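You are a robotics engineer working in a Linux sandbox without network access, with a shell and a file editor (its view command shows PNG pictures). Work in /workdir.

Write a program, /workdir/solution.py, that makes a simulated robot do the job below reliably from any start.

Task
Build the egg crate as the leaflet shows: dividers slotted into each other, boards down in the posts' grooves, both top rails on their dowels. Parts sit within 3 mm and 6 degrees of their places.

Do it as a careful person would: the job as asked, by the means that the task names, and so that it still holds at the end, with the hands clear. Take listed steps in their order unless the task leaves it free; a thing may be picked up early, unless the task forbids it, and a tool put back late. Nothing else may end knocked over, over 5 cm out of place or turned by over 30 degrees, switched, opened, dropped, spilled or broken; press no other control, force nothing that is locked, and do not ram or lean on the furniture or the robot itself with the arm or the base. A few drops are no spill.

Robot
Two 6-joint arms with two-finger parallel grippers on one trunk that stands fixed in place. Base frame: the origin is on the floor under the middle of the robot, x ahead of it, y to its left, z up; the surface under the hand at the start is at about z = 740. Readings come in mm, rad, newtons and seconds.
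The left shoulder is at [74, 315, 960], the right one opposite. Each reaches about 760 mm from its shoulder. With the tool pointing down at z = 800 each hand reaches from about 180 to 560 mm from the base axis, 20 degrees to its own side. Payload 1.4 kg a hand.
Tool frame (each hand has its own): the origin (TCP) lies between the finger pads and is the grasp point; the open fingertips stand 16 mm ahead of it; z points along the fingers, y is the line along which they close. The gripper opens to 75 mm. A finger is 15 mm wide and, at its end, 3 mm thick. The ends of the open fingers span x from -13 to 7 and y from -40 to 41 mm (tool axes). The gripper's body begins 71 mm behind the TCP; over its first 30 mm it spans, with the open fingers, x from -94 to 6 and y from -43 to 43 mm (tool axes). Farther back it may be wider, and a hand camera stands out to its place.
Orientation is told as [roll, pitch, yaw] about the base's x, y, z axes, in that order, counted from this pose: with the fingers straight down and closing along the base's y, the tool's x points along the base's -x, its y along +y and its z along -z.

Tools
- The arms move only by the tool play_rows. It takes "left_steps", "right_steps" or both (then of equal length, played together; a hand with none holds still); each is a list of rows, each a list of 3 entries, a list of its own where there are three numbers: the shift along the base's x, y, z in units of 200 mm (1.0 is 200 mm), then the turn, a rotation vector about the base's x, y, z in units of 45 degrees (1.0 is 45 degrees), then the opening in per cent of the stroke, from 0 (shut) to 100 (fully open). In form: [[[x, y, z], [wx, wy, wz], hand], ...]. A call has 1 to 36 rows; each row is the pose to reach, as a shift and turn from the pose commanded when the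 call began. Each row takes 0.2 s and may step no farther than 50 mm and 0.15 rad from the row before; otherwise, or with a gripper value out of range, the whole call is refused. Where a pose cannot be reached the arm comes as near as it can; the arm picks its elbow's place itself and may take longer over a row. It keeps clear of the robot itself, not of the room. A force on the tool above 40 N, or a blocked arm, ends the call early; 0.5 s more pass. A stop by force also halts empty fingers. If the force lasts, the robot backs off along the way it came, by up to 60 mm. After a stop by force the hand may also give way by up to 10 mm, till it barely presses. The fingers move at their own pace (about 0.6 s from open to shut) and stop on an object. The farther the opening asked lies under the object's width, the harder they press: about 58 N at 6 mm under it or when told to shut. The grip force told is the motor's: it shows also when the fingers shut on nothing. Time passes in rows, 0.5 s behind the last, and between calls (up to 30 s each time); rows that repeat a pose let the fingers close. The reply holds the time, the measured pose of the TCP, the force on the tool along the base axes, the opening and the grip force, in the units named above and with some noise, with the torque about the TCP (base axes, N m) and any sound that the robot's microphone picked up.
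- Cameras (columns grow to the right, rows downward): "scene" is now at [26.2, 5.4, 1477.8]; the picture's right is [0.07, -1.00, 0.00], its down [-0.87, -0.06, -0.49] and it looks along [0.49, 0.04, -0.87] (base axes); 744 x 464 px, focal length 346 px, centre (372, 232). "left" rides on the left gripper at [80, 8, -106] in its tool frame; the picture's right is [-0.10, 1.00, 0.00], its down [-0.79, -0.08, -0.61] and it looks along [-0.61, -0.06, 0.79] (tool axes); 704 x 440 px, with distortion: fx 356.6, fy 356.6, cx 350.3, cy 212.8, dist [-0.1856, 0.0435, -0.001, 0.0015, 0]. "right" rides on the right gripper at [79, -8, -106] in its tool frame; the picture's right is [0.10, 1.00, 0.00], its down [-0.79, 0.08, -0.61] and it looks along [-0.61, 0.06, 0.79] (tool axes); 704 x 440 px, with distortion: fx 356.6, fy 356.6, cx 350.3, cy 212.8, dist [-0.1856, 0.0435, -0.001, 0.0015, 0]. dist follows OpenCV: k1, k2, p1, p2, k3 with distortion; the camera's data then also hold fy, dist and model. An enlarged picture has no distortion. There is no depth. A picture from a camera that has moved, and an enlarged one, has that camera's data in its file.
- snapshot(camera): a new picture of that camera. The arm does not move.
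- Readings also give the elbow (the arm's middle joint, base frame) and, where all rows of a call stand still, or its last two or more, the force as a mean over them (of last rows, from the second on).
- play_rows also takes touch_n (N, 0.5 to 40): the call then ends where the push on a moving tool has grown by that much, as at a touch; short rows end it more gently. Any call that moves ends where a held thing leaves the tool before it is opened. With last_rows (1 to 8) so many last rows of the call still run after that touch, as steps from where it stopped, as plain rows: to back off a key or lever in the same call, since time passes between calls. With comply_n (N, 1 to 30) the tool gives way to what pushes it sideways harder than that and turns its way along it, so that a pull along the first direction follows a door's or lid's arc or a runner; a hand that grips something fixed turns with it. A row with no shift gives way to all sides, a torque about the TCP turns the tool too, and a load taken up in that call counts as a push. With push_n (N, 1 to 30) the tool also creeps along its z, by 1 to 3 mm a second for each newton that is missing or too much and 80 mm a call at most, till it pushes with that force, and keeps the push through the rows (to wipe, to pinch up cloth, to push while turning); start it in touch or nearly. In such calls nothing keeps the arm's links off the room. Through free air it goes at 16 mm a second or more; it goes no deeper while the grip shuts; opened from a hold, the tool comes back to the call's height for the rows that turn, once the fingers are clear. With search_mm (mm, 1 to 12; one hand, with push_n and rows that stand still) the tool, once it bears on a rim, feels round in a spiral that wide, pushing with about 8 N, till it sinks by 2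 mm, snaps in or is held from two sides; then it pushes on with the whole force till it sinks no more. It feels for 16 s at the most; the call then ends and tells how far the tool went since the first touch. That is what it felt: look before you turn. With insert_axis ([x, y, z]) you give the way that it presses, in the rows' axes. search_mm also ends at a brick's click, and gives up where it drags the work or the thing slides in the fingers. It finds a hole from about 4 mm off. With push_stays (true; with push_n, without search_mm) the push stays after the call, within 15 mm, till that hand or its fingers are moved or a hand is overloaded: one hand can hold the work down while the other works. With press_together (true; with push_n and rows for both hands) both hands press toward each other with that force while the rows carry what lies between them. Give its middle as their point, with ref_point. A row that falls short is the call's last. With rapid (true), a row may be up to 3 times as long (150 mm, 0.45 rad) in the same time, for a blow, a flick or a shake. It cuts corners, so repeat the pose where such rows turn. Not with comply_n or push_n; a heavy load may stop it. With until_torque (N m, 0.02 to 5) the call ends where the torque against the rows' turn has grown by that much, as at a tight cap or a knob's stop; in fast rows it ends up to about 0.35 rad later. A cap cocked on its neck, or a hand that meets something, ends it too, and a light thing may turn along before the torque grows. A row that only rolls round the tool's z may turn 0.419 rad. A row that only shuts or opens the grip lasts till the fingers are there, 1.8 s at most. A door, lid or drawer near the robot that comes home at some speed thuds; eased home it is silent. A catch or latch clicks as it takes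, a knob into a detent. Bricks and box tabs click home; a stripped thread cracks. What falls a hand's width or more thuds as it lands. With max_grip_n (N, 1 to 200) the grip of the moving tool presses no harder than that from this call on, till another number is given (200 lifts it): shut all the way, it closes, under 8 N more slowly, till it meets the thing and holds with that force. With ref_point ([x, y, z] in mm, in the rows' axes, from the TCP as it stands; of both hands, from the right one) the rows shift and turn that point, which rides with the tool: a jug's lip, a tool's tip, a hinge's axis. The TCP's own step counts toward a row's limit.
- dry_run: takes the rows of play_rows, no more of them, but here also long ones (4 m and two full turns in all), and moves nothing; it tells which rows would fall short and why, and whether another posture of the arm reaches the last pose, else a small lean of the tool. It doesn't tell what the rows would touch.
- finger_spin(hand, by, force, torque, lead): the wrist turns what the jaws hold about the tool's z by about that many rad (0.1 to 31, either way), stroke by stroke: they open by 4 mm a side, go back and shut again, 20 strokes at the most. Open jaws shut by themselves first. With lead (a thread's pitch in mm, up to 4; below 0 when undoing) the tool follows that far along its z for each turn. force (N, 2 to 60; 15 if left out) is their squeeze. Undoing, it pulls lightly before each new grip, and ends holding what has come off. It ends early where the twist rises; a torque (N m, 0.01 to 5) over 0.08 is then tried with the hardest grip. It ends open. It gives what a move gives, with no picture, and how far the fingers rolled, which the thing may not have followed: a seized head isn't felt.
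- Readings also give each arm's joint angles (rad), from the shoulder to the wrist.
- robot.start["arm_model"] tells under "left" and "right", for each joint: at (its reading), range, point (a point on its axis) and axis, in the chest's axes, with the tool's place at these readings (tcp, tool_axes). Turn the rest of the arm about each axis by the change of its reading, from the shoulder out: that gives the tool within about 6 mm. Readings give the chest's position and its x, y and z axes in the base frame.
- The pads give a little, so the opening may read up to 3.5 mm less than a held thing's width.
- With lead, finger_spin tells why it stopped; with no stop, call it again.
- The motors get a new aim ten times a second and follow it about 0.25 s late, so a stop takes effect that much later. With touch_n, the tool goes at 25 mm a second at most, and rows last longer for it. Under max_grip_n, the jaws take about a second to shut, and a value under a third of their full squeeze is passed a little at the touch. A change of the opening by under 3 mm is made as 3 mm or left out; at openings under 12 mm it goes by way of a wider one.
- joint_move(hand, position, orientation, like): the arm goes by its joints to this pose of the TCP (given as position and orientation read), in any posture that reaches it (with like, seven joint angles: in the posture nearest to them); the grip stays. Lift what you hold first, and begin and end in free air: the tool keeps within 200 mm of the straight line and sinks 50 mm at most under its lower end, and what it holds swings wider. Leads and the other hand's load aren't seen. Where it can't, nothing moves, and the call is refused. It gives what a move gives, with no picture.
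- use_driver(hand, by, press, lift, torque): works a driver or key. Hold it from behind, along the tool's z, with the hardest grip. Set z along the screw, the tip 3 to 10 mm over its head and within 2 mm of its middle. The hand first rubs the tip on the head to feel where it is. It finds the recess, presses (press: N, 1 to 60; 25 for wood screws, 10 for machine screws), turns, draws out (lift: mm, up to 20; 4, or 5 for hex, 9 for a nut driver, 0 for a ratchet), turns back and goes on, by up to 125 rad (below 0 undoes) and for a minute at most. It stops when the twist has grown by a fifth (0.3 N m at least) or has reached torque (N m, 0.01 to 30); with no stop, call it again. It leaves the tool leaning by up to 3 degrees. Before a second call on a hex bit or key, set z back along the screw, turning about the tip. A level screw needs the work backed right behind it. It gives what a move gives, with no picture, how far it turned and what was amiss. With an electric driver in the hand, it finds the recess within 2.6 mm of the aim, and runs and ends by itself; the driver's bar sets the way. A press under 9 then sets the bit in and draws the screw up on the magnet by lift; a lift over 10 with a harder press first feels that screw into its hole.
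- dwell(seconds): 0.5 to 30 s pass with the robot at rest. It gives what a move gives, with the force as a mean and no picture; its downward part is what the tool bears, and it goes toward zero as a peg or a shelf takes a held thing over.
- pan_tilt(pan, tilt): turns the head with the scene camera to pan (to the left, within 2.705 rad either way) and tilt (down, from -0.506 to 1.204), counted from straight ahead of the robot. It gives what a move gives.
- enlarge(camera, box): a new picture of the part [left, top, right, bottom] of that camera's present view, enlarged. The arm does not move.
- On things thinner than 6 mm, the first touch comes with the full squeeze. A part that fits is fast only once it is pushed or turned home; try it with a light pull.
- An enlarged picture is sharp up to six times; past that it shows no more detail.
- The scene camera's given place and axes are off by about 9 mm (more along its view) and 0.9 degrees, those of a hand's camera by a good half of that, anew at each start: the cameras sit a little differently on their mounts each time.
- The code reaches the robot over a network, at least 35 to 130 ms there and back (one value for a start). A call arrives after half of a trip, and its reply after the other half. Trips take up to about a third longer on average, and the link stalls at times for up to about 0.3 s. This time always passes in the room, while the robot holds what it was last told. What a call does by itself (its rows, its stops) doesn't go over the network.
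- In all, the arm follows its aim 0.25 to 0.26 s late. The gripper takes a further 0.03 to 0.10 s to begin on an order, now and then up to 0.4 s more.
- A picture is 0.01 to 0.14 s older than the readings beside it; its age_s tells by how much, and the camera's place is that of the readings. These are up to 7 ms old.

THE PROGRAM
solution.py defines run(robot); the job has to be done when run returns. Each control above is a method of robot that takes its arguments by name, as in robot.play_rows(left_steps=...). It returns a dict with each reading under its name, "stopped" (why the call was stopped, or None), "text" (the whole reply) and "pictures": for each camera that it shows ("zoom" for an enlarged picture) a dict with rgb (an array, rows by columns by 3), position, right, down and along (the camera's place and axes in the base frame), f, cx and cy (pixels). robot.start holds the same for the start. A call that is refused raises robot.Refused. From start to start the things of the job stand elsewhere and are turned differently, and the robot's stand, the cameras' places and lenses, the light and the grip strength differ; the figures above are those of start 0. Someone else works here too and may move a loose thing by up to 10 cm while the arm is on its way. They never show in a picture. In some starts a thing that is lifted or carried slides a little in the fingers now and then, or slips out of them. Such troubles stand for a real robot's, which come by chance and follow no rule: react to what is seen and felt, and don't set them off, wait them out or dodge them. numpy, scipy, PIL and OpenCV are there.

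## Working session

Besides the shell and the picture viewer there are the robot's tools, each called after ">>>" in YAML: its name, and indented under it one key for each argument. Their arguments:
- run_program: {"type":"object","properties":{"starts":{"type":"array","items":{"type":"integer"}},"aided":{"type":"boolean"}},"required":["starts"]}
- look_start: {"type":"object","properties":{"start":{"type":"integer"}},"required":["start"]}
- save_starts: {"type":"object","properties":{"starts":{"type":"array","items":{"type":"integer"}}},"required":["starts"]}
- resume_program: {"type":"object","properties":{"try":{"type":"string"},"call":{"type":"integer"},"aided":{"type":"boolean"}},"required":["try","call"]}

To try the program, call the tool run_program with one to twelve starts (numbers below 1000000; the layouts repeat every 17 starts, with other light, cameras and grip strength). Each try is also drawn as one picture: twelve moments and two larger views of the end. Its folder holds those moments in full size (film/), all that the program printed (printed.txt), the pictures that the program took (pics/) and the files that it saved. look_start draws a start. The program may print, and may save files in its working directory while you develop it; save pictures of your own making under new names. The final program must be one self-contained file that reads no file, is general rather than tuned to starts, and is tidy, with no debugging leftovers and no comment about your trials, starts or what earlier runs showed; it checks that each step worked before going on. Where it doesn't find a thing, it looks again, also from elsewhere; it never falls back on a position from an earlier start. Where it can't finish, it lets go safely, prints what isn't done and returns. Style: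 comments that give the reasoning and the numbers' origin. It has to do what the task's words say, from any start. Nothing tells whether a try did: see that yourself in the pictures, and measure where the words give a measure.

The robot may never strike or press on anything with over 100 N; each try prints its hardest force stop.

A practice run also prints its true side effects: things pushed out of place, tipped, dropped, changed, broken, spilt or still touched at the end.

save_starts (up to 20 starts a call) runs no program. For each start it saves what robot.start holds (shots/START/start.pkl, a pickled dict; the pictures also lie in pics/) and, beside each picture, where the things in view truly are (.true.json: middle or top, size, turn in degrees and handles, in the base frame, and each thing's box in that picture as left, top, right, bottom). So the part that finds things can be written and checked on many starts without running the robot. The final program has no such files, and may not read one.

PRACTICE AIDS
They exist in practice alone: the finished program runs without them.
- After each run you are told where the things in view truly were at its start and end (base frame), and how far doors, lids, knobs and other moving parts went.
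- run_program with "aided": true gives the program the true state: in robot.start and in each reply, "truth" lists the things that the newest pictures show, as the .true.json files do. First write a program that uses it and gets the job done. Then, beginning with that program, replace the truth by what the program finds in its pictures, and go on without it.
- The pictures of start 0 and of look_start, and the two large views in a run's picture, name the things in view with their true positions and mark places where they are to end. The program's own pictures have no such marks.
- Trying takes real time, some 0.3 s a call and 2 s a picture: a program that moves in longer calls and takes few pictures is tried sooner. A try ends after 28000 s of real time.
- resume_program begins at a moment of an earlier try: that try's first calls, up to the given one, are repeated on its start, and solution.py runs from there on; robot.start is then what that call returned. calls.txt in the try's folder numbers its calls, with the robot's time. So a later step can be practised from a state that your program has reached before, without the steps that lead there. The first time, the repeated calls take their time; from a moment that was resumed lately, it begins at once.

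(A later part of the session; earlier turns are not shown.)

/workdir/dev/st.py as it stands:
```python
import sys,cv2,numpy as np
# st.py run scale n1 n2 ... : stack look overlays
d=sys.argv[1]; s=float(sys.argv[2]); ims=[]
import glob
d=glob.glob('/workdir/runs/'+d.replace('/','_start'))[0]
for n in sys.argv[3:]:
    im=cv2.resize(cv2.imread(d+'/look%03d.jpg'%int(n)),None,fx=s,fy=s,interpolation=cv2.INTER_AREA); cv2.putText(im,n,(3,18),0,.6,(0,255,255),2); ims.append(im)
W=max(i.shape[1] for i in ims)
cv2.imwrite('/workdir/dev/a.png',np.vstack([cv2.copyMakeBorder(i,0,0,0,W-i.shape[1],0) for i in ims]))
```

>>> run_program:
  starts: [73,74,75,76,77,78,79,80,81,82,83,84]

```text
start 73: the program ran to its end; ended at 1516 s after 1366 calls; force stops 0; side effects: none; picture: runs/029_start73/film.png
truly, at the start (base frame, mm): egg crate floor middle [555.0, 31.0, 754.0], turned 174.0 degrees; corner post middle [619.0, 408.0, 790.0], turned 149.0 degrees; corner post middle [589.0, 358.0, 790.0], turned 59.0 degrees; corner post middle [560.0, 308.0, 790.0], turned 149.0 degrees; corner post middle [530.0, 258.0, 790.0], turned 59.0 degrees; long divider middle [335.0, 344.0, 773.0], turned -99.0 degrees; long side board middle [410.0, 332.0, 782.0], turned -99.0 degrees; end board middle [545.0, -238.0, 782.0], turned -83.0 degrees; top rail middle [332.0, 22.0, 747.0], turned -58.0 degrees; long divider middle [373.0, 338.0, 773.0], turned -99.0 degrees; long side board middle [448.0, 326.0, 782.0], turned -99.0 degrees; end board middle [583.0, -233.0, 782.0], turned -83.0 degrees; top rail middle [312.0, -299.0, 747.0], turned 130.0 degrees; cross divider middle [432.0, -252.0, 773.0], turned -83.0 degrees; cross divider middle [470.0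, -248.0, 773.0], turned -83.0 degrees; cross divider middle [507.0, -243.0, 773.0], turned -83.0 degrees
truly, at the end (base frame, mm): egg crate floor middle [393.0, -13.0, 754.0], turned 104.0 degrees; corner post middle [496.0, -95.0, 792.0], turned 104.0 degrees; corner post middle [342.0, -135.0, 792.0], turned 14.0 degrees; corner post middle [444.0, 108.0, 792.0], turned -166.0 degrees; corner post middle [290.0, 68.0, 792.0], turned -77.0 degrees; long divider middle [368.0, -20.0, 783.0], turned 104.0 degrees; long side board middle [317.0, -33.0, 792.0], turned 105.0 degrees; end board middle [419.0, -115.0, 792.0], turned -165.0 degrees; top rail middle [419.0, -114.0, 835.0], turned -166.0 degrees; long divider middle [418.0, -7.0, 783.0], turned 104.0 degrees; long side board middle [469.0, 6.0, 792.0], turned 104.0 degrees; end board middle [367.0, 88.0, 792.0], turned 14.0 degrees; top rail middle [366.0, 87.0, 835.0], turned 15.0 degrees; cross divider middle [393.0, -14.0, 783.0], turned 15.0 degrees; cross divider middle [380.0, 37.0, 783.0], turned 14.0 degrees; cross divider middle [406.0, -64.0, 783.0], turned -166.0 degrees
The crate is built.

start 74: the program ran to its end; ended at 1594 s after 1421 calls; force stops 0; side effects: none; picture: runs/029_start74/film.png
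truly, at the start (base frame, mm): egg crate floor middle [525.0, 60.0, 754.0], turned -86.0 degrees; corner post middle [570.0, 413.0, 790.0], turned 164.0 degrees; corner post middle [521.0, 246.0, 790.0], turned 74.0 degrees; long divider middle [309.0, 401.0, 773.0], turned -108.0 degrees; long side board middle [381.0, 378.0, 782.0], turned -108.0 degrees; end board middle [639.0, -190.0, 782.0], turned -73.0 degrees; top rail middle [323.0, 104.0, 747.0], turned 80.0 degrees; long divider middle [345.0, 389.0, 773.0], turned -108.0 degrees; long side board middle [417.0, 366.0, 782.0], turned -108.0 degrees; end board middle [675.0, -179.0, 782.0], turned -73.0 degrees; top rail middle [404.0, -181.0, 747.0], turned -111.0 degrees; cross divider middle [530.0, -224.0, 773.0], turned -73.0 degrees; cross divider middle [566.0, -212.0, 773.0], turned -73.0 degrees; cross divider middle [602.0, -201.0, 773.0], turned -73.0 degrees; short slotted stand middle [363.0, 383.0, 751.0], turned -108.0 degrees; post block middle [546.0, 330.0, 748.0], turned -106.0 degrees
truly, at the end (base frame, mm): egg crate floor middle [382.0, 15.0, 754.0], turned -88.0 degrees; corner post middle [463.0, -88.0, 792.0], turned 90.0 degrees; corner post middle [305.0, -92.0, 792.0], turned 1.0 degrees; corner post middle [458.0, 122.0, 792.0], turned -178.0 degrees; corner post middle [300.0, 117.0, 792.0], turned -89.0 degrees; long divider middle [407.0, 16.0, 783.0], turned 92.0 degrees; long side board middle [461.0, 17.0, 792.0], turned 92.0 degrees; end board middle [378.0, 119.0, 792.0], turned 2.0 degrees; top rail middle [379.0, 119.0, 835.0], turned -178.0 degrees; long divider middle [355.0, 15.0, 783.0], turned 92.0 degrees; long side board middle [303.0, 13.0, 792.0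], turned 91.0 degrees; end board middle [384.0, -90.0, 792.0], turned -178.0 degrees; top rail middle [384.0, -90.0, 835.0], turned -178.0 degrees; cross divider middle [383.0, -36.0, 783.0], turned 1.0 degrees; cross divider middle [381.0, 16.0, 783.0], turned 1.0 degrees; cross divider middle [380.0, 67.0, 783.0], turned 1.0 degrees
Trouble: the top rail is not where it was
The crate is built.

start 75: the program ran to its end; ended at 1291 s after 1204 calls; force stops 0; side effects: none; picture: runs/029_start75/film.png
truly, at the start (base frame, mm): egg crate floor middle [373.0, 35.0, 754.0], turned -178.0 degrees; corner post middle [528.0, 408.0, 790.0], turned 154.0 degrees; corner post middle [503.0, 356.0, 790.0], turned 64.0 degrees; corner post middle [477.0, 304.0, 790.0], turned 154.0 degrees; corner post middle [452.0, 251.0, 790.0], turned 64.0 degrees; long divider middle [238.0, 274.0, 773.0], turned -61.0 degrees; long side board middle [305.0, 310.0, 782.0], turned -61.0 degrees; end board middle [490.0, -203.0, 782.0], turned -74.0 degrees; top rail middle [200.0, -284.0, 747.0], turned 76.0 degrees; long divider middle [272.0, 292.0, 773.0], turned -61.0 degrees; long side board middle [338.0, 328.0, 782.0], turned -61.0 degrees; end board middle [526.0, -192.0, 782.0], turned -74.0 degrees; top rail middle [291.0, -192.0, 747.0], turned -95.0 degrees; cross divider middle [380.0, -235.0, 773.0], turned -74.0 degrees; cross divider middle [417.0, -224.0, 773.0], turned -74.0 degrees; cross divider middle [453.0, -213.0, 773.0], turned -74.0 degrees
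truly, at the end (base frame, mm): egg crate floor middle [373.0, 35.0, 754.0], turned -178.0 degrees; corner post middle [480.0, -41.0, 792.0], turned 93.0 degrees; corner post middle [270.0, -48.0, 792.0], turned 2.0 degrees; corner post middle [475.0, 117.0, 792.0], turned -178.0 degrees; corner post middle [265.0, 110.0, 792.0], turned -86.0 degrees; long divider middle [372.0, 61.0, 783.0], turned 2.0 degrees; long side board middle [375.0, -44.0, 792.0], turned 2.0 degrees; end board middle [477.0, 38.0, 792.0], turned 92.0 degrees; top rail middle [478.0, 39.0, 835.0], turned -88.0 degrees; long divider middle [374.0, 9.0, 783.0], turned 2.0 degrees; long side board middle [370.0, 114.0, 792.0], turned 2.0 degrees; end board middle [268.0, 31.0, 792.0], turned -88.0 degrees; top rail middle [268.0, 31.0, 835.0], turned -88.0 degrees; cross divider middle [373.0, 35.0, 783.0], turned 93.0 degrees; cross divider middle [321.0, 33.0, 783.0], turned 92.0 degrees; cross divider middle [425.0, 37.0, 783.0], turned 92.0 degrees
Trouble: the post is not where it was
The crate is built.

start 76: the program ran to its end; ended at 1656 s after 1463 calls; force stops 0; side effects: none; picture: runs/029_start76/film.png
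truly, at the start (base frame, mm): egg crate floor middle [493.0, 45.0, 754.0], turned 11.0 degrees; corner post middle [541.0, 399.0, 790.0], turned -168.0 degrees; corner post middle [553.0, 342.0, 790.0], turned 102.0 degrees; corner post middle [565.0, 286.0, 790.0], turned -168.0 degrees; corner post middle [578.0, 229.0, 790.0], turned 102.0 degrees; long divider middle [350.0, 370.0, 773.0], turned -91.0 degrees; long side board middle [426.0, 369.0, 782.0], turned -91.0 degrees; end board middle [546.0, -319.0, 782.0], turned -90.0 degrees; top rail middle [354.0, -292.0, 747.0], turned -86.0 degrees; long divider middle [388.0, 369.0, 773.0], turned -91.0 degrees; long side board middle [464.0, 369.0, 782.0], turned -91.0 degrees; end board middle [584.0, -319.0, 782.0], turned -90.0 degrees; top rail middle [540.0, -132.0, 747.0], turned 3.0 degrees; cross divider middle [432.0, -320.0, 773.0], turned -90.0 degrees; cross divider middle [470.0, -320.0, 773.0], turned -90.0 degrees; cross divider middle [508.0, -320.0, 773.0], turned -90.0 degrees
truly, at the end (base frame, mm): egg crate floor middle [420.0, 4.0, 754.0], turned -45.0 degrees; corner post middle [402.0, 134.0, 792.0], turned -134.0 degrees; corner post middle [289.0, 23.0, 792.0], turned -45.0 degrees; corner post middle [549.0, -15.0, 792.0], turned 134.0 degrees; corner post middle [437.0, -126.0, 792.0], turned 45.0 degrees; long divider middle [438.0, 22.0, 783.0], turned 135.0 degrees; long side board middle [475.0, 60.0, 792.0], turned 135.0 degrees; end board middle [346.0, 78.0, 792.0], turned 45.0 degrees; top rail middle [345.0, 79.0, 835.0], turned 45.0 degrees; long divider middle [400.0, -14.0, 783.0], turned 135.0 degrees; long side board middle [363.0, -51.0, 792.0], turned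 135.0 degrees; end board middle [492.0, -71.0, 792.0], turned 45.0 degrees; top rail middle [493.0, -70.0, 835.0], turned 45.0 degrees; cross divider middle [419.0, 4.0, 783.0], turned 45.0 degrees; cross divider middle [456.0, -33.0, 783.0], turned 45.0 degrees; cross divider middle [382.0, 40.0, 783.0], turned 45.0 degrees
The crate is built.

start 77: the program ran to its end; ended at 1584 s after 1479 calls; force stops 0; side effects: none; picture: runs/029_start77/film.png
truly, at the start (base frame, mm): egg crate floor middle [536.0, 161.0, 754.0], turned -176.0 degrees; corner post middle [525.0, 501.0, 790.0], turned -169.0 degrees; corner post middle [537.0, 445.0, 790.0], turned 101.0 degrees; corner post middle [548.0, 388.0, 790.0], turned -169.0 degrees; corner post middle [559.0, 331.0, 790.0], turned 101.0 degrees; long divider middle [271.0, 418.0, 773.0], turned -111.0 degrees; long side board middle [342.0, 392.0, 782.0], turned -111.0 degrees; end board middle [431.0, -206.0, 782.0], turned -74.0 degrees; top rail middle [336.0, 115.0, 747.0], turned -85.0 degrees; long divider middle [306.0, 405.0, 773.0], turned -111.0 degrees; long side board middle [377.0, 379.0, 782.0], turned -111.0 degrees; end board middle [468.0, -195.0, 782.0], turned -74.0 degrees; top rail middle [458.0, -44.0, 747.0], turned -15.0 degrees; cross divider middle [321.0, -237.0, 773.0], turned -74.0 degrees; cross divider middle [358.0, -227.0, 773.0], turned -74.0 degrees; cross divider middle [394.0, -216.0, 773.0], turned -74.0 degrees
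truly, at the end (base frame, mm): egg crate floor middle [378.0, 50.0, 754.0], turned 135.0 degrees; corner post middle [508.0, 32.0, 792.0], turned 135.0 degrees; corner post middle [247.0, 67.0, 792.0], turned -45.0 degrees; corner post middle [358.0, 180.0, 792.0], turned -133.0 degrees; corner post middle [397.0, -80.0, 792.0], turned 45.0 degrees; long divider middle [360.0, 31.0, 783.0], turned 135.0 degrees; long side board middle [322.0, -6.0, 792.0], turned 135.0 degrees; end board middle [452.0, -24.0, 792.0], turned -135.0 degrees; top rail middle [452.0, -23.0, 835.0], turned -135.0 degrees; long divider middle [397.0, 68.0, 783.0], turned 135.0 degrees; long side board middle [433.0, 107.0, 792.0], turned 135.0 degrees; end board middle [303.0, 123.0, 792.0], turned 45.0 degrees; top rail middle [302.0, 124.0, 835.0], turned 45.0 degrees; cross divider middle [378.0, 49.0, 783.0], turned 45.0 degrees; cross divider middle [341.0, 86.0, 783.0], turned 45.0 degrees; cross divider middle [415.0, 13.0, 783.0], turned 45.0 degrees
The crate is built.

start 78: the program ran to its end; ended at 1622 s after 1520 calls; force stops 0; side effects: none; picture: runs/029_start78/film.png
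truly, at the start (base frame, mm): egg crate floor middle [534.0, 45.0, 754.0], turned 96.0 degrees; corner post middle [618.0, 424.0, 790.0], turned -162.0 degrees; corner post middle [636.0, 368.0, 790.0], turned 108.0 degrees; corner post middle [654.0, 313.0, 790.0], turned -162.0 degrees; corner post middle [673.0, 258.0, 790.0], turned 108.0 degrees; long divider middle [325.0, 361.0, 773.0], turned -97.0 degrees; long side board middle [401.0, 352.0, 782.0], turned -97.0 degrees; end board middle [561.0, -245.0, 782.0], turned -93.0 degrees; top rail middle [295.0, -166.0, 747.0], turned -97.0 degrees; long divider middle [363.0, 356.0, 773.0], turned -97.0 degrees; long side board middle [439.0, 347.0, 782.0], turned -97.0 degrees; end board middle [599.0, -247.0, 782.0], turned -93.0 degrees; top rail middle [369.0, -175.0, 747.0], turned -88.0 degrees; cross divider middle [447.0, -240.0, 773.0], turned -93.0 degrees; cross divider middle [485.0, -241.0, 773.0], turned -93.0 degrees; cross divider middle [523.0, -243.0, 773.0], turned -93.0 degrees
truly, at the end (base frame, mm): egg crate floor middle [414.0, 3.0, 754.0], turned 135.0 degrees; corner post middle [396.0, 134.0, 792.0], turned -135.0 degrees; corner post middle [283.0, 22.0, 792.0], turned -45.0 degrees; corner post middle [544.0, -15.0, 792.0], turned 134.0 degrees; corner post middle [431.0, -127.0, 792.0], turned 45.0 degrees; long divider middle [433.0, 21.0, 783.0], turned 135.0 degrees; long side board middle [470.0, 60.0, 792.0], turned 135.0 degrees; end board middle [339.0, 78.0, 792.0], turned -135.0 degrees; top rail middle [487.0, -71.0, 835.0], turned -135.0 degrees; long divider middle [396.0, -15.0, 783.0], turned 135.0 degrees; long side board middle [357.0, -52.0, 792.0],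 turned 135.0 degrees; end board middle [487.0, -71.0, 792.0], turned -135.0 degrees; top rail middle [339.0, 78.0, 835.0], turned -135.0 degrees; cross divider middle [414.0, 3.0, 783.0], turned -135.0 degrees; cross divider middle [450.0, -34.0, 783.0], turned -135.0 degrees; cross divider middle [377.0, 40.0, 783.0], turned -135.0 degrees
The crate is built.

start 79: the program ran to its end; ended at 1418 s after 1324 calls; force stops 0; side effects: none; picture: runs/029_start79/film.png
truly, at the start (base frame, mm): egg crate floor middle [487.0, -45.0, 754.0], turned 37.0 degrees; corner post middle [522.0, 352.0, 790.0], turned 173.0 degrees; corner post middle [514.0, 294.0, 790.0], turned 83.0 degrees; corner post middle [507.0, 237.0, 790.0], turned 173.0 degrees; corner post middle [500.0, 179.0, 790.0], turned 83.0 degrees; long divider middle [309.0, 291.0, 773.0], turned -75.0 degrees; long side board middle [383.0, 311.0, 782.0], turned -75.0 degrees; end board middle [627.0, -305.0, 782.0], turned -71.0 degrees; top rail middle [353.0, -343.0, 747.0], turned 166.0 degrees; long divider middle [346.0, 301.0, 773.0], turned -75.0 degrees; long side board middle [420.0, 321.0, 782.0], turned -75.0 degrees; end board middle [663.0, -293.0, 782.0], turned -71.0 degrees; top rail middle [280.0, -71.0, 747.0], turned -81.0 degrees; cross divider middle [519.0, -342.0, 773.0], turned -71.0 degrees; cross divider middle [555.0, -330.0, 773.0], turned -71.0 degrees; cross divider middle [591.0, -318.0, 773.0], turned -71.0 degrees
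truly, at the end (base frame, mm): egg crate floor middle [354.0, -6.0, 754.0], turned 89.0 degrees; corner post middle [430.0, -113.0, 792.0], turned 89.0 degrees; corner post middle [272.0, -110.0, 792.0], turned -1.0 degrees; corner post middle [435.0, 97.0, 792.0], turned 179.0 degrees; corner post middle [277.0, 100.0, 792.0], turned -94.0 degrees; long divider middle [379.0, -6.0, 783.0], turned -91.0 degrees; long side board middle [433.0, -9.0, 792.0], turned -91.0 degrees; end board middle [350.0, -112.0, 792.0], turned -1.0 degrees; top rail middle [356.0, 99.0, 835.0], turned 179.0 degrees; long divider middle [327.0, -5.0, 783.0], turned -91.0 degrees; long side board middle [274.0, -4.0, 792.0], turned -91.0 degrees; end board middle [356.0, 98.0, 792.0], turned -1.0 degrees; top rail middle [351.0, -112.0, 835.0], turned 179.0 degrees; cross divider middle [353.0, -6.0, 783.0], turned -1.0 degrees; cross divider middle [352.0, -58.0, 783.0], turned -1.0 degrees; cross divider middle [354.0, 46.0, 783.0], turned -1.0 degrees
The right arm stopped: it would meet the robot
The crate is built.

start 80: the program ran to its end; ended at 1542 s after 1378 calls; force stops 0; side effects: none; picture: runs/029_start80/film.png
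truly, at the start (base frame, mm): egg crate floor middle [512.0, 48.0, 754.0], turned 159.0 degrees; corner post middle [587.0, 444.0, 790.0], turned -151.0 degrees; corner post middle [615.0, 393.0, 790.0], turned 119.0 degrees; corner post middle [642.0, 342.0, 790.0], turned -151.0 degrees; corner post middle [670.0, 291.0, 790.0], turned 119.0 degrees; long divider middle [343.0, 296.0, 773.0], turned -57.0 degrees; long side board middle [406.0, 338.0, 782.0], turned -57.0 degrees; end board middle [561.0, -184.0, 782.0], turned -78.0 degrees; top rail middle [289.0, -168.0, 747.0], turned -99.0 degrees; long divider middle [374.0, 317.0, 773.0], turned -57.0 degrees; long side board middle [438.0, 359.0, 782.0], turned -57.0 degrees; end board middle [598.0, -176.0, 782.0], turned -78.0 degrees; top rail middle [373.0, -227.0, 747.0], turned -99.0 degrees; cross divider middle [450.0, -209.0, 773.0], turned -78.0 degrees; cross divider middle [487.0, -201.0, 773.0], turned -78.0 degrees; cross divider middle [524.0, -192.0, 773.0], turned -78.0 degrees
truly, at the end (base frame, mm): egg crate floor middle [427.0, 60.0, 754.0], turned 150.0 degrees; corner post middle [375.0, 181.0, 792.0], turned -120.0 degrees; corner post middle [479.0, -61.0, 792.0], turned 60.0 degrees; corner post middle [558.0, 77.0, 792.0], turned 150.0 degrees; corner post middle [297.0, 43.0, 792.0], turned -30.0 degrees; long divider middle [415.0, 37.0, 783.0], turned -30.0 degrees; long side board middle [388.0, -9.0, 792.0], turned -30.0 degrees; end board middle [336.0, 112.0, 792.0], turned -120.0 degrees; top rail middle [518.0, 8.0, 835.0], turned -119.0 degrees; long divider middle [441.0, 82.0, 783.0], turned -30.0 degrees; long side board middle [466.0, 129.0, 792.0], turned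 -30.0 degrees; end board middle [518.0, 8.0, 792.0], turned 60.0 degrees; top rail middle [335.0, 112.0, 835.0], turned -120.0 degrees; cross divider middle [428.0, 60.0, 783.0], turned 60.0 degrees; cross divider middle [473.0, 34.0, 783.0], turned -120.0 degrees; cross divider middle [383.0, 86.0, 783.0], turned -119.0 degrees
The crate is built.

start 81: the program ran to its end; ended at 1407 s after 1302 calls; force stops 0; side effects: none; picture: runs/029_start81/film.png
truly, at the start (base frame, mm): egg crate floor middle [467.0, 25.0, 754.0], turned 94.0 degrees; corner post middle [632.0, 421.0, 790.0], turned 170.0 degrees; corner post middle [622.0, 363.0, 790.0], turned 80.0 degrees; corner post middle [612.0, 306.0, 790.0], turned 170.0 degrees; corner post middle [602.0, 249.0, 790.0], turned 80.0 degrees; long divider middle [313.0, 351.0, 773.0], turned -109.0 degrees; long side board middle [385.0, 327.0, 782.0], turned -109.0 degrees; end board middle [538.0, -217.0, 782.0], turned -83.0 degrees; top rail middle [373.0, -225.0, 747.0], turned -89.0 degrees; long divider middle [349.0, 339.0, 773.0], turned -109.0 degrees; long side board middle [421.0, 315.0, 782.0], turned -109.0 degrees; end board middle [576.0, -212.0, 782.0], turned -83.0 degrees; top rail middle [701.0, -180.0, 747.0], turned 72.0 degrees; cross divider middle [425.0, -231.0, 773.0], turned -83.0 degrees; cross divider middle [463.0, -226.0, 773.0], turned -83.0 degrees; cross divider middle [501.0, -221.0, 773.0], turned -83.0 degrees
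truly, at the end (base frame, mm): egg crate floor middle [420.0, 33.0, 754.0], turned 134.0 degrees; corner post middle [550.0, 13.0, 792.0], turned 134.0 degrees; corner post middle [437.0, -98.0, 792.0], turned 44.0 degrees; corner post middle [403.0, 163.0, 792.0], turned -136.0 degrees; corner post middle [290.0, 52.0, 792.0], turned -45.0 degrees; long divider middle [439.0, 50.0, 783.0], turned 135.0 degrees; long side board middle [476.0, 89.0, 792.0], turned 135.0 degrees; end board middle [494.0, -43.0, 792.0], turned -136.0 degrees; top rail middle [494.0, -42.0, 835.0], turned -135.0 degrees; long divider middle [402.0, 14.0, 783.0], turned 135.0 degrees; long side board middle [363.0, -22.0, 792.0], turned 134.0 degrees; end board middle [347.0, 108.0, 792.0], turned -136.0 degrees; top rail middle [347.0, 109.0, 835.0], turned 44.0 degrees; cross divider middle [421.0, 32.0, 783.0], turned -136.0 degrees; cross divider middle [457.0, -5.0, 783.0], turned -136.0 degrees; cross divider middle [384.0, 69.0, 783.0], turned -136.0 degrees
The crate is built.

start 82: the program ran to its end; ended at 1843 s after 1567 calls; force stops 0; side effects: none; picture: runs/029_start82/film.png
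truly, at the start (base frame, mm): egg crate floor middle [475.0, 48.0, 754.0], turned 32.0 degrees; corner post middle [561.0, 463.0, 790.0], turned -172.0 degrees; corner post middle [569.0, 406.0, 790.0], turned 98.0 degrees; corner post middle [576.0, 348.0, 790.0], turned -172.0 degrees; corner post middle [584.0, 291.0, 790.0], turned 98.0 degrees; long divider middle [277.0, 377.0, 773.0], turned -71.0 degrees; long side board middle [348.0, 402.0, 782.0], turned -71.0 degrees; end board middle [611.0, -202.0, 782.0], turned -85.0 degrees; top rail middle [256.0, -200.0, 747.0], turned 88.0 degrees; long divider middle [313.0, 389.0, 773.0], turned -71.0 degrees; long side board middle [384.0, 414.0, 782.0], turned -71.0 degrees; end board middle [648.0, -198.0, 782.0], turned -85.0 degrees; top rail middle [412.0, -323.0, 747.0], turned 99.0 degrees; cross divider middle [497.0, -211.0, 773.0], turned -85.0 degrees; cross divider middle [535.0, -208.0, 773.0], turned -85.0 degrees; cross divider middle [573.0, -205.0, 773.0], turned -85.0 degrees
truly, at the end (base frame, mm): egg crate floor middle [372.0, 23.0, 754.0], turned -45.0 degrees; corner post middle [502.0, 6.0, 792.0], turned 136.0 degrees; corner post middle [241.0, 41.0, 792.0], turned -45.0 degrees; corner post middle [352.0, 153.0, 792.0], turned -135.0 degrees; corner post middle [391.0, -107.0, 792.0], turned 45.0 degrees; long divider middle [353.0, 5.0, 783.0], turned -45.0 degrees; long side board middle [427.0, 80.0, 792.0], turned -45.0 degrees; end board middle [446.0, -52.0, 792.0], turned -135.0 degrees; top rail middle [446.0, -50.0, 835.0], turned 45.0 degrees; long divider middle [390.0, 42.0, 783.0], turned -45.0 degrees; long side board middle [315.0, -33.0, 792.0], turned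 135.0 degrees; end board middle [296.0, 96.0, 792.0], turned -135.0 degrees; top rail middle [296.0, 97.0, 835.0], turned -135.0 degrees; cross divider middle [371.0, 23.0, 783.0], turned -135.0 degrees; cross divider middle [408.0, -13.0, 783.0], turned -134.0 degrees; cross divider middle [334.0, 59.0, 783.0], turned -135.0 degrees
The crate is built.

start 83: the program ran to its end; ended at 2248 s after 1895 calls; force stops 0; side effects: none; picture: runs/029_start83/film.png
truly, at the start (base frame, mm): egg crate floor middle [304.0, 22.0, 754.0], turned 0.0 degrees; corner post middle [534.0, 347.0, 790.0], turned -163.0 degrees; corner post middle [551.0, 291.0, 790.0], turned 107.0 degrees; corner post middle [568.0, 236.0, 790.0], turned -163.0 degrees; corner post middle [585.0, 180.0, 790.0], turned 107.0 degrees; long divider middle [263.0, 298.0, 773.0], turned -84.0 degrees; long side board middle [339.0, 306.0, 782.0], turned -84.0 degrees; end board middle [514.0, -250.0, 782.0], turned -114.0 degrees; top rail middle [201.0, -326.0, 747.0], turned 88.0 degrees; long divider middle [301.0, 302.0, 773.0], turned -84.0 degrees; long side board middle [377.0, 309.0, 782.0], turned -84.0 degrees; end board middle [548.0, -265.0, 782.0], turned -114.0 degrees; top rail middle [312.0, -320.0, 747.0], turned 90.0 degrees; cross divider middle [409.0, -204.0, 773.0], turned -114.0 degrees; cross divider middle [444.0, -219.0, 773.0], turned -114.0 degrees; cross divider middle [479.0, -234.0, 773.0], turned -114.0 degrees
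truly, at the end (base frame, mm): egg crate floor middle [344.0, 8.0, 754.0], turned 1.0 degrees; corner post middle [446.0, 90.0, 792.0], turned -178.0 degrees; corner post middle [236.0, 84.0, 792.0], turned -89.0 degrees; corner post middle [451.0, -69.0, 792.0], turned 91.0 degrees; corner post middle [240.0, -74.0, 792.0], turned 1.0 degrees; long divider middle [345.0, -18.0, 783.0], turned 1.0 degrees; long side board middle [346.0, -71.0, 792.0], turned 1.0 degrees; end board middle [238.0, 6.0, 792.0], turned -88.0 degrees; top rail middle [201.0, -326.0, 747.0], turned 88.0 degrees; long divider middle [344.0, 34.0, 783.0], turned 1.0 degrees; long side board middle [342.0, 87.0, 792.0], turned 2.0 degrees; end board middle [448.0, 10.0, 792.0], turned -88.0 degrees; top rail middle [238.0, 6.0, 835.0], turned 91.0 degrees; cross divider middle [344.0, 7.0, 783.0], turned -88.0 degrees; cross divider middle [292.0, 6.0, 783.0], turned -88.0 degrees; cross divider middle [396.0, 8.0, 783.0], turned -88.0 degrees
Trouble: the fingers closed to 0.0 mm on the top rail
Trouble: the fingers did not get round the top rail
Trouble: the fingers closed to 0.0 mm on the top rail
Trouble: the fingers did not get round the top rail
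Trouble: the fingers closed to 0.0 mm on the top rail
Trouble: the fingers did not get round the top rail
Trouble: the fingers did not get round the top rail
Trouble: the fingers closed to 0.0 mm on the top rail
The right arm stopped: stopped in row 5 (right hand): the arm was blocked (forearm on something outside); the commanded pose is now the measured one
Trouble: the right arm met something on its way
Trouble: the fingers did not get round the top rail
Trouble: the fingers did not get round the top rail
Trouble: the fingers closed to 0.0 mm on the top rail
Trouble: the fingers did not get round the top rail
Trouble: the fingers did not get round the top rail
Not built in: 1 top rail

start 84: the program ran to its end; ended at 1975 s after 1526 calls; force stops 0; side effects: none; picture: runs/029_start84/film.png
truly, at the start (base frame, mm): egg crate floor middle [531.0, 50.0, 754.0], turned 138.0 degrees; corner post middle [652.0, 444.0, 790.0], turned 157.0 degrees; corner post middle [607.0, 337.0, 790.0], turned 157.0 degrees; corner post middle [585.0, 283.0, 790.0], turned 67.0 degrees; long divider middle [314.0, 386.0, 773.0], turned -105.0 degrees; long side board middle [388.0, 366.0, 782.0], turned -105.0 degrees; end board middle [572.0, -247.0, 782.0], turned -106.0 degrees; top rail middle [285.0, -231.0, 747.0], turned -95.0 degrees; long divider middle [351.0, 376.0, 773.0], turned -105.0 degrees; long side board middle [425.0, 357.0, 782.0], turned -105.0 degrees; end board middle [608.0, -257.0, 782.0], turned -106.0 degrees; top rail middle [362.0, -296.0, 747.0], turned -104.0 degrees; cross divider middle [462.0, -216.0, 773.0], turned -106.0 degrees; cross divider middle [499.0, -226.0, 773.0], turned -106.0 degrees; cross divider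 middle [535.0, -236.0, 773.0], turned -106.0 degrees; short slotted stand middle [370.0, 371.0, 751.0], turned -105.0 degrees
truly, at the end (base frame, mm): egg crate floor middle [412.0, 19.0, 754.0], turned 135.0 degrees; corner post middle [397.0, 152.0, 795.0], turned -135.0 degrees; corner post middle [427.0, -116.0, 795.0], turned 45.0 degrees; corner post middle [547.0, 4.0, 795.0], turned 135.0 degrees; corner post middle [279.0, 34.0, 794.0], turned -45.0 degrees; long divider middle [431.0, 36.0, 783.0], turned 135.0 degrees; long side board middle [472.0, 78.0, 792.0], turned 135.0 degrees; end board middle [337.0, 93.0, 792.0], turned -135.0 degrees; top rail middle [285.0, -231.0, 747.0], turned -95.0 degrees; long divider middle [394.0, 0.0, 783.0], turned 135.0 degrees; long side board middle [353.0, -40.0, 792.0], turned 135.0 degrees; end board middle [486.0, -59.0, 799.0], turned -136.0 degrees; top rail middle [362.0, -296.0, 747.0], turned -104.0 degrees; cross divider middle [413.0, 18.0, 783.0], turned -135.0 degrees; cross divider middle [449.0, -19.0, 783.0], turned -135.0 degrees; cross divider middle [375.0, 55.0, 783.0], turned -136.0 degrees
Trouble: no post is in reach
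Trouble: no post is in reach
Trouble: no post is in reach
Trouble: no post is in reach
Trouble: no post is in reach
Trouble: no post is in reach
Trouble: no post is in reach
Trouble: no post is in reach
Trouble: no post is in reach
Trouble: no post is in reach
Trouble: no post is in reach
Trouble: no post is in reach
Trouble: no post is in reach
Trouble: no post is in reach
Not built in: 4 post, 1 end board, 2 top rail
```

```bash
cd /workdir && L=runs/029_start83/log.txt; n=$(grep -n "pick top rail" $L | sed -n 2p | cut -d: -f1); grep -n "pick top rail" $L | head -3; sed -n "$((n-2)),$((n+50))p" $L | cut -c1-220
```

```text
545:1116 1164.2   pick top rail
582:1197 1240.2   pick top rail
625:1254 1320.4   pick top rail
1197 1240.2   seat top rail OK [-0.4 0.4 -0.1 0.2 -0.0 -0.0]
1197 1240.2   watch left
1197 1240.2   pick top rail
1197 1240.2    grip right top rail 
1202 1260.1     look#214 0.4s 114/0.94 54/1.00 hand[-0.4 0.1 -0.9 -0.1 -0.1 -0.1] top r 162/0.96[0.9 -0.1 0.1] @[191.2 -331.5 -93.2] z789.2
1204 1263.5     settle [1.8 -2.4 1.4 0.1 0.6 0.0] 1 pulses -> 0.33 [0.6 0.1 -0.8 -0.1 -0.4 0.1]
1206 1263.5     look#215 0.1s 106/0.97 54/1.00 hand[0.2 0.4 -0.1 -0.0 -0.0 -0.0] top r 160/0.98[0.1 -0.0 -0.0] @[191.2 -331.6 -93.2] z775.2
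1211 1270.7     settle [3.5 -1.9 -1.8 0.4 0.8 0.4] 4 pulses -> 1.00 [3.7 -1.5 -1.9 0.5 0.8 0.4]
1213 1270.7     look#216 0.1s 102/0.98 55/1.00 hand[0.4 -0.9 -0.1 0.0 0.1 0.1] top r 157/0.99[-0.2 0.1 0.1] @[191.3 -331.5 -93.1] z759.1
1219 1278.1     settle [3.9 -2.7 -2.1 0.5 0.9 0.5] 6 pulses -> 3.42 [4.0 -2.6 -2.1 0.7 0.9 0.3]
1221 1278.1     look#217 0.1s 103/0.98 54/1.00 hand[-0.1 0.1 -0.2 -0.1 -0.0 0.0] top r 157/0.99[0.1 -0.1 -0.1] @[191.2 -331.6 -93.2] z759.3
1229 1288.0     settle [4.0 -2.3 -2.2 0.7 0.8 0.3] 8 pulses -> 2.13 [4.1 -1.3 -2.1 0.5 1.3 0.3]
1230 1289.2    grip RAISED Halt the fingers closed to 0.0 mm on the top rail
1230 1289.2  recover 
1233 1292.3   let_go right
1236 1297.0   park left
1237 1302.5   park right
1239 1307.2   take_stock 
1241 1307.2    look#218 0.3s 2116/0.88 floor 1724/0.91[-0.0 -0.2 -0.1] @[338.9 1.9 0.3] z945.7
1242 1307.2    look#219 0.3s 833/0.55 short 833/0.55[0.2 0.1 -0.0] @[320.7 296.7 -85.3] z945.7
1243 1307.2    look#220 0.0s 1313/0.80 long  908/0.75[0.3 0.1 0.1] @[468.7 -243.1 -114.2] z945.7
1244 1307.2    look#221 0.0s 226/0.94 post  201/0.94[0.8 0.1 -0.2] @[551.5 253.7 -74.5] z945.7
1245 1307.2    look#222 0.0s 54/1.00 top r 54/1.00[-0.1 -0.0 0.0] @[191.2 -331.5 -93.2] z945.7
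1245 1307.2  inspect
1245 1307.2   watch left
1248 1314.0       seek moved post [0.1 0.2 0.2 -0.1 0.1 0.2]
1248 1314.0    look#223 3.1s 697/0.78 2088/0.90 hand[0.1 0.4 -0.2 -0.1 -0.1 -0.0] floor 2471/0.90[0.0 0.0 -0.0] @[338.8 1.9 0.3] z1008.5
1248 1314.0   watch right
1251 1320.4    look#224 2.4s 667/0.74 2091/0.89 hand[-0.6 -1.2 -1.1 -0.2 -0.1 0.0] floor 2465/0.88[-0.0 -0.0 -0.0] @[338.8 1.8 0.3] z1009.7
1254 1320.4   look#225 1.6s 1804/0.88 957/0.87 1000/0.85 floor 2837/0.88[0.0 0.0 -0.0] @[338.8 1.9 0.3] z1008.8
1254 1320.4   seat top rail OK [-0.6 0.4 0.3 -0.2 0.0 0.1]
1254 1320.4   seat end board OK [0.0 0.1 0.3 -0.0 0.1 -0.1]
1254 1320.4   seat end board OK [0.1 -0.3 0.8 0.9 -0.2 -0.2]
1254 1320.4   seat side board OK [-0.3 1.3 0.3 0.9 -0.0 0.0]
1254 1320.4   seat side board OK [-0.3 -0.6 0.4 -0.6 -0.0 0.1]
1254 1320.4   seat post OK [0.2 0.1 0.4 0.1 -0.0 -0.6]
1254 1320.4   seat post OK [-0.1 -0.1 0.2 -0.1 0.1 -0.1]
1254 1320.4   seat post OK [0.3 0.2 0.5 -0.2 -0.2 0.9]
1254 1320.4   seat post OK [-0.3 0.1 0.3 0.0 -0.0 -0.1]
1254 1320.4   seat cross divider OK [-0.0 0.0 0.7 0.1 -0.1 0.2]
1254 1320.4   seat cross divider OK [-0.0 0.2 0.8 0.1 -0.0 0.5]
1254 1320.4   seat cross divider OK [0.2 0.0 0.5 -0.1 0.0 0.1]
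1254 1320.4   seat long divider OK [1.0 -1.7 0.5 -1.6 0.1 0.0]
1254 1320.4   seat long divider OK [1.6 0.6 0.5 1.0 0.1 -0.0]
1254 1320.4   watch left
1254 1320.4   pick top rail
1254 1320.4    grip right top rail 
1258 1337.7     look#226 0.5s 137/0.93 55/1.00 hand[-0.1 -1.1 0.9 -0.0 -0.2 0.0] top r 166/0.99[0.1 0.0 0.0] @[191.2 -331.6 -93.2] z780.9
1262 1343.5     settle [2.5 -2.0 -0.7 -0.0 0.5 0.1] 3 pulses -> 0.90 [2.6 -1.4 -0.9 0.0 0.5 0.3]
1264 1343.5     look#227 0.1s 140/0.96 55/1.00 hand[0.3 -0.0 -0.1 -0.1 -0.1 0.0] top r 176/0.99[0.0 0.0 -0.0] @[191.2 -331.6 -93.2] z773.1
1269 1350.8     settle [2.4 0.0 -19.7 -0.6 -0.5 0.8] 4 pulses -> 8.21 [1.9 0.9 -19.7 -0.5 -0.7 0.6]
1271 1350.8     look#228 0.1s 130/0.97 55/1.00 hand[0.2 -0.3 -0.7 -0.0 -0.1 -0.0] top r 172/0.99[-0.1 0.1 0.0] @[191.3 -331.5 -93.1] z770.0
1277 1358.2     settle [2.1 0.4 -20.5 -0.5 -0.8 0.6] 6 pulses -> 16.60 [2.3 1.0 -19.9 -0.3 -1.0 0.4]
```

```bash
cd /workdir && python3 dev/ev.py 029/84 1000 1420 | cut -c1-900 | head -60
```

```text
== 029/84
 <12p 2.15> #178[-3.9 -1.0 77.9 -.2 1.8 -.4] <12p 1.45> #179[-2.5 -1.1 76.2 -.1 1.9 -.1] <11p 0.87> #180[-2.8 -.3 77.0 .1 2.4 -.1] v #181[-.1 .3 67.5 .3 1.2 -.1] <12p 1.34> #182[-.1 -.7 70.7 -.2 2.2 -.2] v #183[2.8 -.3 60.5 .1 1.0 -.2] #184[.6 -.7 .6 .2 -.3 .1] |L #185[0 0 .1 .4 .1 .1] #186[-.1 .1 .1 .5 .1 .1]
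  !1083 seat end board OK [-0.1 0.1 0.1 0.5 0.1 0.1]
1083 pick end board: 4.9 w6 d20 cost 3.3 |I #191[5.3 1.4 96.7 -.1 -1.0 -.1] #192[-1.0 -2.2 86.6 .1 .2 .3] #193[-.6 -.6 86.4 .4 .2 -.1] v #194[1.3 -1.2 78.8 .2 -.7 -.1] <12p 2.41> #195[-2.5 1.0 77.3 .3 1.1 .2] <12p 1.54> #196[-3.7 .4 77.5 .1 2.1 .1] v #197[-1.2 -.5 68.0 -.2 1.2 .1] <12p 2.87> #198[1.1 1.6 70.7 -.5 2.1 -.1] <12p 0.95> #199[.7 .4 69.9 -.8 2.2 .2] v #200[2.3 -.2 63.6 -1.1 1.6 .3] {side board [1.3 0 0 -5.2 .1 -.1]} {post [-.6 -1.2 .1 .6 -.1 -2.3]} {post [-.3 -.6 .7 5.1 0 -1.3]} {post [-.4 0 1.3 -.6 -5.7 2.9]} {post [-.9 0 1.7 0 -7.3 -.1]} #201[3.1 1.6 10.6 -.2 0 -.4] {post [.5 0 1.1 .3 -.9 .7]} {post [.2 -.1 1.4 0 -2.1 0]} {post [-.2 .6 .9 1.4 .4 -.2]} {post [-.3 -1.0 1.6 7.9 .5 -.5]} #202[3.3 1.7 9.2 -.2 -.3 -.5] {side board [-1.0 -.2 0 5.1 0 .2]} {post [.1 -.1 .6 .3 -1.2 1.5]} {post [-.2 -.4 .3 .4 -3.0 -4.3]} {post [-.2 .1 .4 3.0 .2 -2.0]} {post [.2 -1.7 1.7 6.8 .1 1.0]} #2
  !1232 RETREAT |L {post [-.1 -.7 -.2 .4 -3.4 -6.3]} {post [-1.6 -.8 2.0 6.5 1.9 7.1]} #204[3.2 2.8 7.4 .6 -.3 -.6] {post [.3 0 .6 .3 -1.0 1.3]} {post [-.3 0 .2 .1 -2.2 -.7]} #205[3.4 2.8 7.5 .6 -.2 -.6]
  !1242 seat end board NO [3.4 2.8 7.5 0.6 -0.2 -0.6]
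  !1242 inspect {post [-1.2 .5 .6 -1.2 -4.8 .4]} {post [.3 .3 .5 .2 -2.3 -.1]} {post [.2 -.7 1.8 7.0 0 .5]}
  !1249 seat end board OK [0.5 -0.1 0.2 0.5 0.0 0.0]
  !1249 seat end board NO [3.1 2.6 7.5 0.6 -0.0 -0.5]
  !1249 seat side board OK [0.0 -1.4 0.4 6.4 0.0 0.4]
  !1249 seat side board OK [0.3 0.1 0.8 -7.7 0.1 -0.4]
  !1249 seat post NO [-1.6 0.0 2.8 -0.1 -5.6 1.0]
  !1249 seat post NO [-2.0 -0.1 1.8 0.6 -6.6 0.6]
  !1249 seat post NO [0.0 -1.7 2.8 7.5 -0.7 1.4]
  !1249 seat post OK [-0.1 -0.9 2.1 6.0 0.1 0.3]
  !1249 seat cross divider OK [0.0 0.6 0.2 -0.0 -0.0 -0.1]
  !1249 seat cross divider OK [0.6 0.4 0.2 -0.0 -0.0 -0.0]
  !1249 seat cross divider OK [0.3 0.2 0.2 0.1 0.0 -0.6]
  !1249 seat long divider OK [-0.9 -0.4 0.5 -0.8 0.0 -0.1]
  !1249 seat long divider OK [-0.4 -0.5 0.5 -0.7 0.1 -0.1]
  !1249 advance RAISED Halt no post is in reach
  !1249 recover 
  !1254 take_stock 
  !1261 slide floor 
  !1261 inspect {post [.1 -.4 .3 5.5 0 -.1]} {post [-.1 .4 .3 .9 0 .3]}
  !1270 seat end board OK [0.2 0.0 0.2 0.5 0.0 0.0]
  !1270 seat end board NO [3.2 2.5 7.7 0.5 -0.1 -0.6]
  !1270 seat side board OK [-0.1 -1.5 0.2 6.4 0.2 0.3]
  !1270 seat side board OK [0.0 2.5 0.2 -5.6 0.1 -0.4]
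  !1270 seat post NO [-0.8 -0.1 2.8 -0.3 -6.4 0.4]
  !1270 seat post NO [-1.0 -0.2 2.6 0.6 -8.1 -0.0]
  !1270 seat post NO [-0.1 -0.7 2.9 8.3 -0.7 0.5]
  !1270 seat post NO [-0.0 -0.8 2.0 6.0 0.1 -0.0]
  !1270 seat cross divider OK [0.1 0.6 0.2 -0.1 0.0 -0.1]
  !1270 seat cross divider OK [0.4 0.3 0.3 -0.1 0.0 -0.0]
  !1270 seat cross divider OK [0.1 0.2 0.2 -0.1 0.0 -0.6]
  !1270 seat long divider OK [-0.3 -0.4 0.3 -0.6 0.1 -0.1]
  !1270 seat long divider OK [-0.2 -0.5 0.3 -0.7 0.0 -0.1]
  !1270 advance RAISED Halt no post is in reach
  !1270 recover 
  !1275 take_stock 
  !1282 slide floor 
  !1282 inspect
  !1291 seat end board OK [0.4 -0.1 0.4 0.5 0.0 -0.0]
  !1291 seat end board NO [3.4 2.4 7.9 0.6 -0.0 -0.5]
  !1291 seat side board OK [-0.0 -1.5 0.5 6.2 0.0 0.4]
  !1291 seat side board OK [0.3 0.1 0.9 -7.8 0.1 -0.4]
  !1291 seat post NO [-0.6 -0.2 3.2 -0.4 -6.4 0.4]
  !1291 seat post NO [-0.9 0.4 2.9 0.7 -8.2 1.3]
  !1291 seat post NO [0.2 -0.9 3.3 7.9 -0.6 1.3]
  !1291 seat post NO [-0.4 -0.7 2.4 6.4 0.3 0.4]
  !1291 seat cross divider OK [0.2 0.4 0.5 -0.1 0.1 -0.1]
  !1291 seat cross divider OK [0.7 0.2 0.6 -0.1 0.0 -0.0]
  !1291 seat cross divider OK [0.3 0.1 0.5 -0.1 0.1 -0.6]
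  !1291 seat long divider OK [-0.5 -0.5 0.6 -0.9 0.1 -0.1]
  !1291 seat long divider OK [0.5 -0.5 0.6 -0.8 0.1 -0.1]
  !1291 advance RAISED Halt no post is in reach
  !1291 recover 
  !1296 take_stock 
  !1303 slide floor 
```

```bash
cd /workdir && L=runs/029_start84/log.txt; awk '$1>=1083 && $1<=1242' $L | cut -c1-200 | sed 's/  */ /g' | grep -v "seek moved" | tail -42; python3 dev/st.py 029/84 0.8 199 200 201 205
```

```text
1103 1127.5 look#190 1.3s 1073/0.75 1389/0.79 hand[-0.1 0.6 0.6 -0.1 0.0 -0.0] end b 207/0.83[0.3 -0.0 0.2 -0.0 0.1 0.4] long 1202/0.70[-0.0 -0.5 0.1]
1103 1127.5 watch left
1103 1127.5 insert end board [-105.0 0.0]
1106 1135.9 thread q [26.6 19.7 16.5 7.8 10.9 -9.0]
1109 1135.9 look#191 0.8s 558/0.87 1563/0.89 1097/0.88 hand[-0.5 -1.0 -0.5 0.0 0.0 -0.0] end b 234/0.90[-0.7 -0.0 -0.1 0.0 0.0 -0.0] floor 2115/0.88[0.1 0.2 0.1] AT[5.3 1.4 96.7 -0.1 -1.0 -0.1]
1110 1138.9 lowered [4.4 8.0] -> [4.4 0.8 -4.6 -0.3 -0.8 -0.2]
1114 1143.9 settle [-0.1 -1.7 -1.9 0.0 0.3 0.2] 3 pulses -> 0.70 [-0.2 -0.0 -0.5 -0.1 0.2 -0.0]
1117 1143.9 look#192 1.1s 582/0.86 1528/0.89 1120/0.87 hand[-0.2 2.0 0.4 -0.2 0.0 -0.1] end b 241/0.89[-0.1 -0.0 -0.2 0.0 -0.0 0.0] floor 2178/0.88[-0.1 0.0 -0.0] AT[-1.0 -2.2 86.6 0.1 0.2 0.3]
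1118 1146.1 settle [-0.5 2.1 0.2 -0.3 0.2 -0.3] 1 pulses -> 0.91 [0.1 1.0 0.3 0.0 0.4 -0.2]
1121 1146.1 look#193 1.1s 567/0.88 1524/0.88 1108/0.87 hand[-0.2 -0.1 -0.1 0.0 -0.0 -0.0] end b 236/0.90[-0.0 -0.0 0.1 0.0 0.1 0.0] floor 2158/0.87[-0.0 -0.0 0.0] AT[-0.6 -0.6 86.4 0.4 0.2 -0.1]
1122 1148.2 swing [7.7] [0.1 8.9 0.9 -1.2 -1.0 0.9]
1122 1148.2 lowered [-0.6 1.0] -> [1.2 -0.6 0.2 0.2 -0.6 -0.1]
1125 1148.2 look#194 0.7s 616/0.87 1507/0.89 1077/0.87 hand[-0.1 0.3 -0.1 -0.1 0.0 -0.0] end b 240/0.90[0.0 0.0 -0.1 0.0 -0.0 -0.0] floor 2226/0.88[-0.0 -0.0 -0.0] AT[1.3 -1.2 78.8 0.2 -0.7 -0.1]
1137 1163.1 settle [-2.2 1.3 -1.5 0.1 3.7 0.0] 12 pulses -> 2.41 [-2.3 -0.0 1.1 -0.1 1.8 -0.2]
1140 1163.1 look#195 0.9s 568/0.87 1496/0.89 1072/0.87 hand[0.5 -0.8 -0.2 0.1 0.1 -0.0] end b 237/0.89[0.0 -0.0 0.1 0.0 0.0 0.0] floor 2192/0.87[-0.0 0.0 0.0] AT[-2.5 1.0 77.3 0.3 1.1 0.2]
1152 1178.0 settle [-1.8 -0.8 0.8 -0.0 1.9 -0.2] 12 pulses -> 1.54 [-1.9 -0.3 0.8 -0.1 0.9 -0.1]
1155 1178.0 look#196 0.8s 549/0.88 1485/0.88 1072/0.87 hand[-0.1 -0.1 0.0 0.0 -0.0 0.0] end b 237/0.89[-0.0 -0.0 -0.2 0.0 -0.1 0.0] floor 2180/0.87[0.0 0.0 -0.0] AT[-3.7 0.4 77.5 0.1 2.1 0.1]
1156 1180.1 swing [8.7] [-0.4 11.2 0.9 -0.9 0.6 -0.3]
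1156 1180.1 lowered [-2.9 1.0] -> [0.9 -0.2 -0.9 -0.2 -1.5 0.1]
1159 1180.1 look#197 1.4s 619/0.87 1460/0.88 1015/0.89 hand[-0.0 0.1 0.1 -0.0 -0.0 0.0] end b 237/0.91[-0.1 0.0 0.2 0.0 0.1 -0.0] floor 2247/0.88[-0.0 -0.0 0.0] AT[-1.2 -0.5 68.0 -0.2 1.2 0.1]
1171 1195.1 settle [-0.7 0.2 4.0 -0.3 1.9 0.2] 12 pulses -> 2.87 [-0.6 -2.2 -0.2 -0.3 0.9 0.5]
1174 1195.1 look#198 2.0s 588/0.86 1465/0.89 1030/0.87 hand[-0.1 0.1 0.1 -0.0 -0.0 0.0] end b 237/0.88[0.1 -0.0 0.0 0.0 -0.1 0.0] floor 2224/0.87[0.0 -0.0 -0.0] AT[1.1 1.6 70.7 -0.5 2.1 -0.1]
1186 1210.2 settle [-0.7 -2.0 -0.1 -0.2 0.9 0.6] 12 pulses -> 0.95 [-0.4 -1.2 0.6 -0.7 0.8 0.7]
1189 1210.2 look#199 1.0s 602/0.86 1465/0.89 1030/0.87 hand[0.2 -0.0 0.0 0.0 0.0 -0.0] end b 238/0.86[0.0 0.0 0.0 0.0 0.1 -0.0] floor 2240/0.87[0.0 0.0 0.0] AT[0.7 0.4 69.9 -0.8 2.2 0.2]
1190 1212.4 swing [7.4] [-0.4 8.3 -0.4 -0.1 0.8 -0.4]
1190 1212.4 lowered [-0.2 2.4] -> [0.8 -0.3 1.1 -1.1 -1.0 0.1]
1193 1212.4 look#200 1.1s 649/0.85 1445/0.89 1005/0.87 hand[-0.1 -0.0 -0.1 0.0 -0.0 0.0] end b 233/0.92[0.0 0.0 0.1 0.0 0.1 0.0] floor 2296/0.87[-0.0 -0.0 -0.0] AT[2.3 -0.2 63.6 -1.1 1.6 0.3]
1204 1230.7 lowered [65.6 61.6] -> [1.8 0.7 11.2 -0.1 0.3 -0.1]
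1208 1232.2 look#201 2.2s 464/0.92 1274/0.85 998/0.82 hand[0.5 -0.9 0.2 0.1 -0.0 0.1] end b 75/0.73[0.5 0.0 -0.2 0.0 -0.2 -0.0] floor 2275/0.84[-0.2 -0.2 0.1] AT[3.1 1.6 10.6 -0.2 -0.0 -0.4]
1214 1243.2 lowered [10.5 10.6] -> [2.7 1.5 8.7 -0.3 -0.0 -0.4]
1218 1245.0 look#202 1.5s 431/0.92 1263/0.86 1032/0.86 hand[0.0 0.1 0.2 -0.0 -0.0 -0.0] end b 99/0.79[0.5 0.1 0.3 0.0 -0.2 -0.0] floor 2245/0.86[-0.1 -0.1 0.1] AT[3.3 1.7 9.2 -0.2 -0.3 -0.5]
1224 1256.0 lowered [8.9 9.5] -> [2.6 1.6 7.9 -0.2 -0.2 -0.4]
1228 1257.9 look#203 1.9s 383/0.80 1265/0.89 1053/0.89 hand[-0.2 0.2 -0.0 -0.0 -0.0 -0.0] end b 99/0.83[0.2 0.1 0.1 0.1 -0.2 -0.0] floor 2223/0.87[0.0 -0.1 0.1] AT[3.3 1.9 8.0 -0.2 -0.4 -0.5]
1231 1264.6 lowered [7.5 8.5] -> [2.8 1.2 7.5 -0.1 -0.3 -0.4]
1232 1266.6 RETREAT
1233 1267.5 let_go right
1238 1269.9 look#204 1.9s 427/0.68 1259/0.86 1057/0.82 hand[0.2 0.2 0.1 -0.0 0.0 -0.0] end b 121/0.79[0.1 0.6 -0.3 0.7 -0.0 -0.0] floor 2359/0.80[0.0 -0.1 0.1] AT[3.2 2.8 7.4 0.6 -0.3 -0.6]
1242 1274.1 look#205 1.8s 686/0.82 1292/0.87 1089/0.84 hand[-0.4 0.9 0.2 -0.1 -0.0 -0.1] end b 159/0.84[0.3 -0.0 0.1 0.1 0.1 0.0] floor 2649/0.84[0.0 -0.0 0.1] AT[3.4 2.8 7.5 0.6 -0.2 -0.6]
1242 1274.1 seat end board NO [3.4 2.8 7.5 0.6 -0.2 -0.6]
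1242 1274.1 inspect
1242 1274.1 watch left
1242 1274.1 watch right
```

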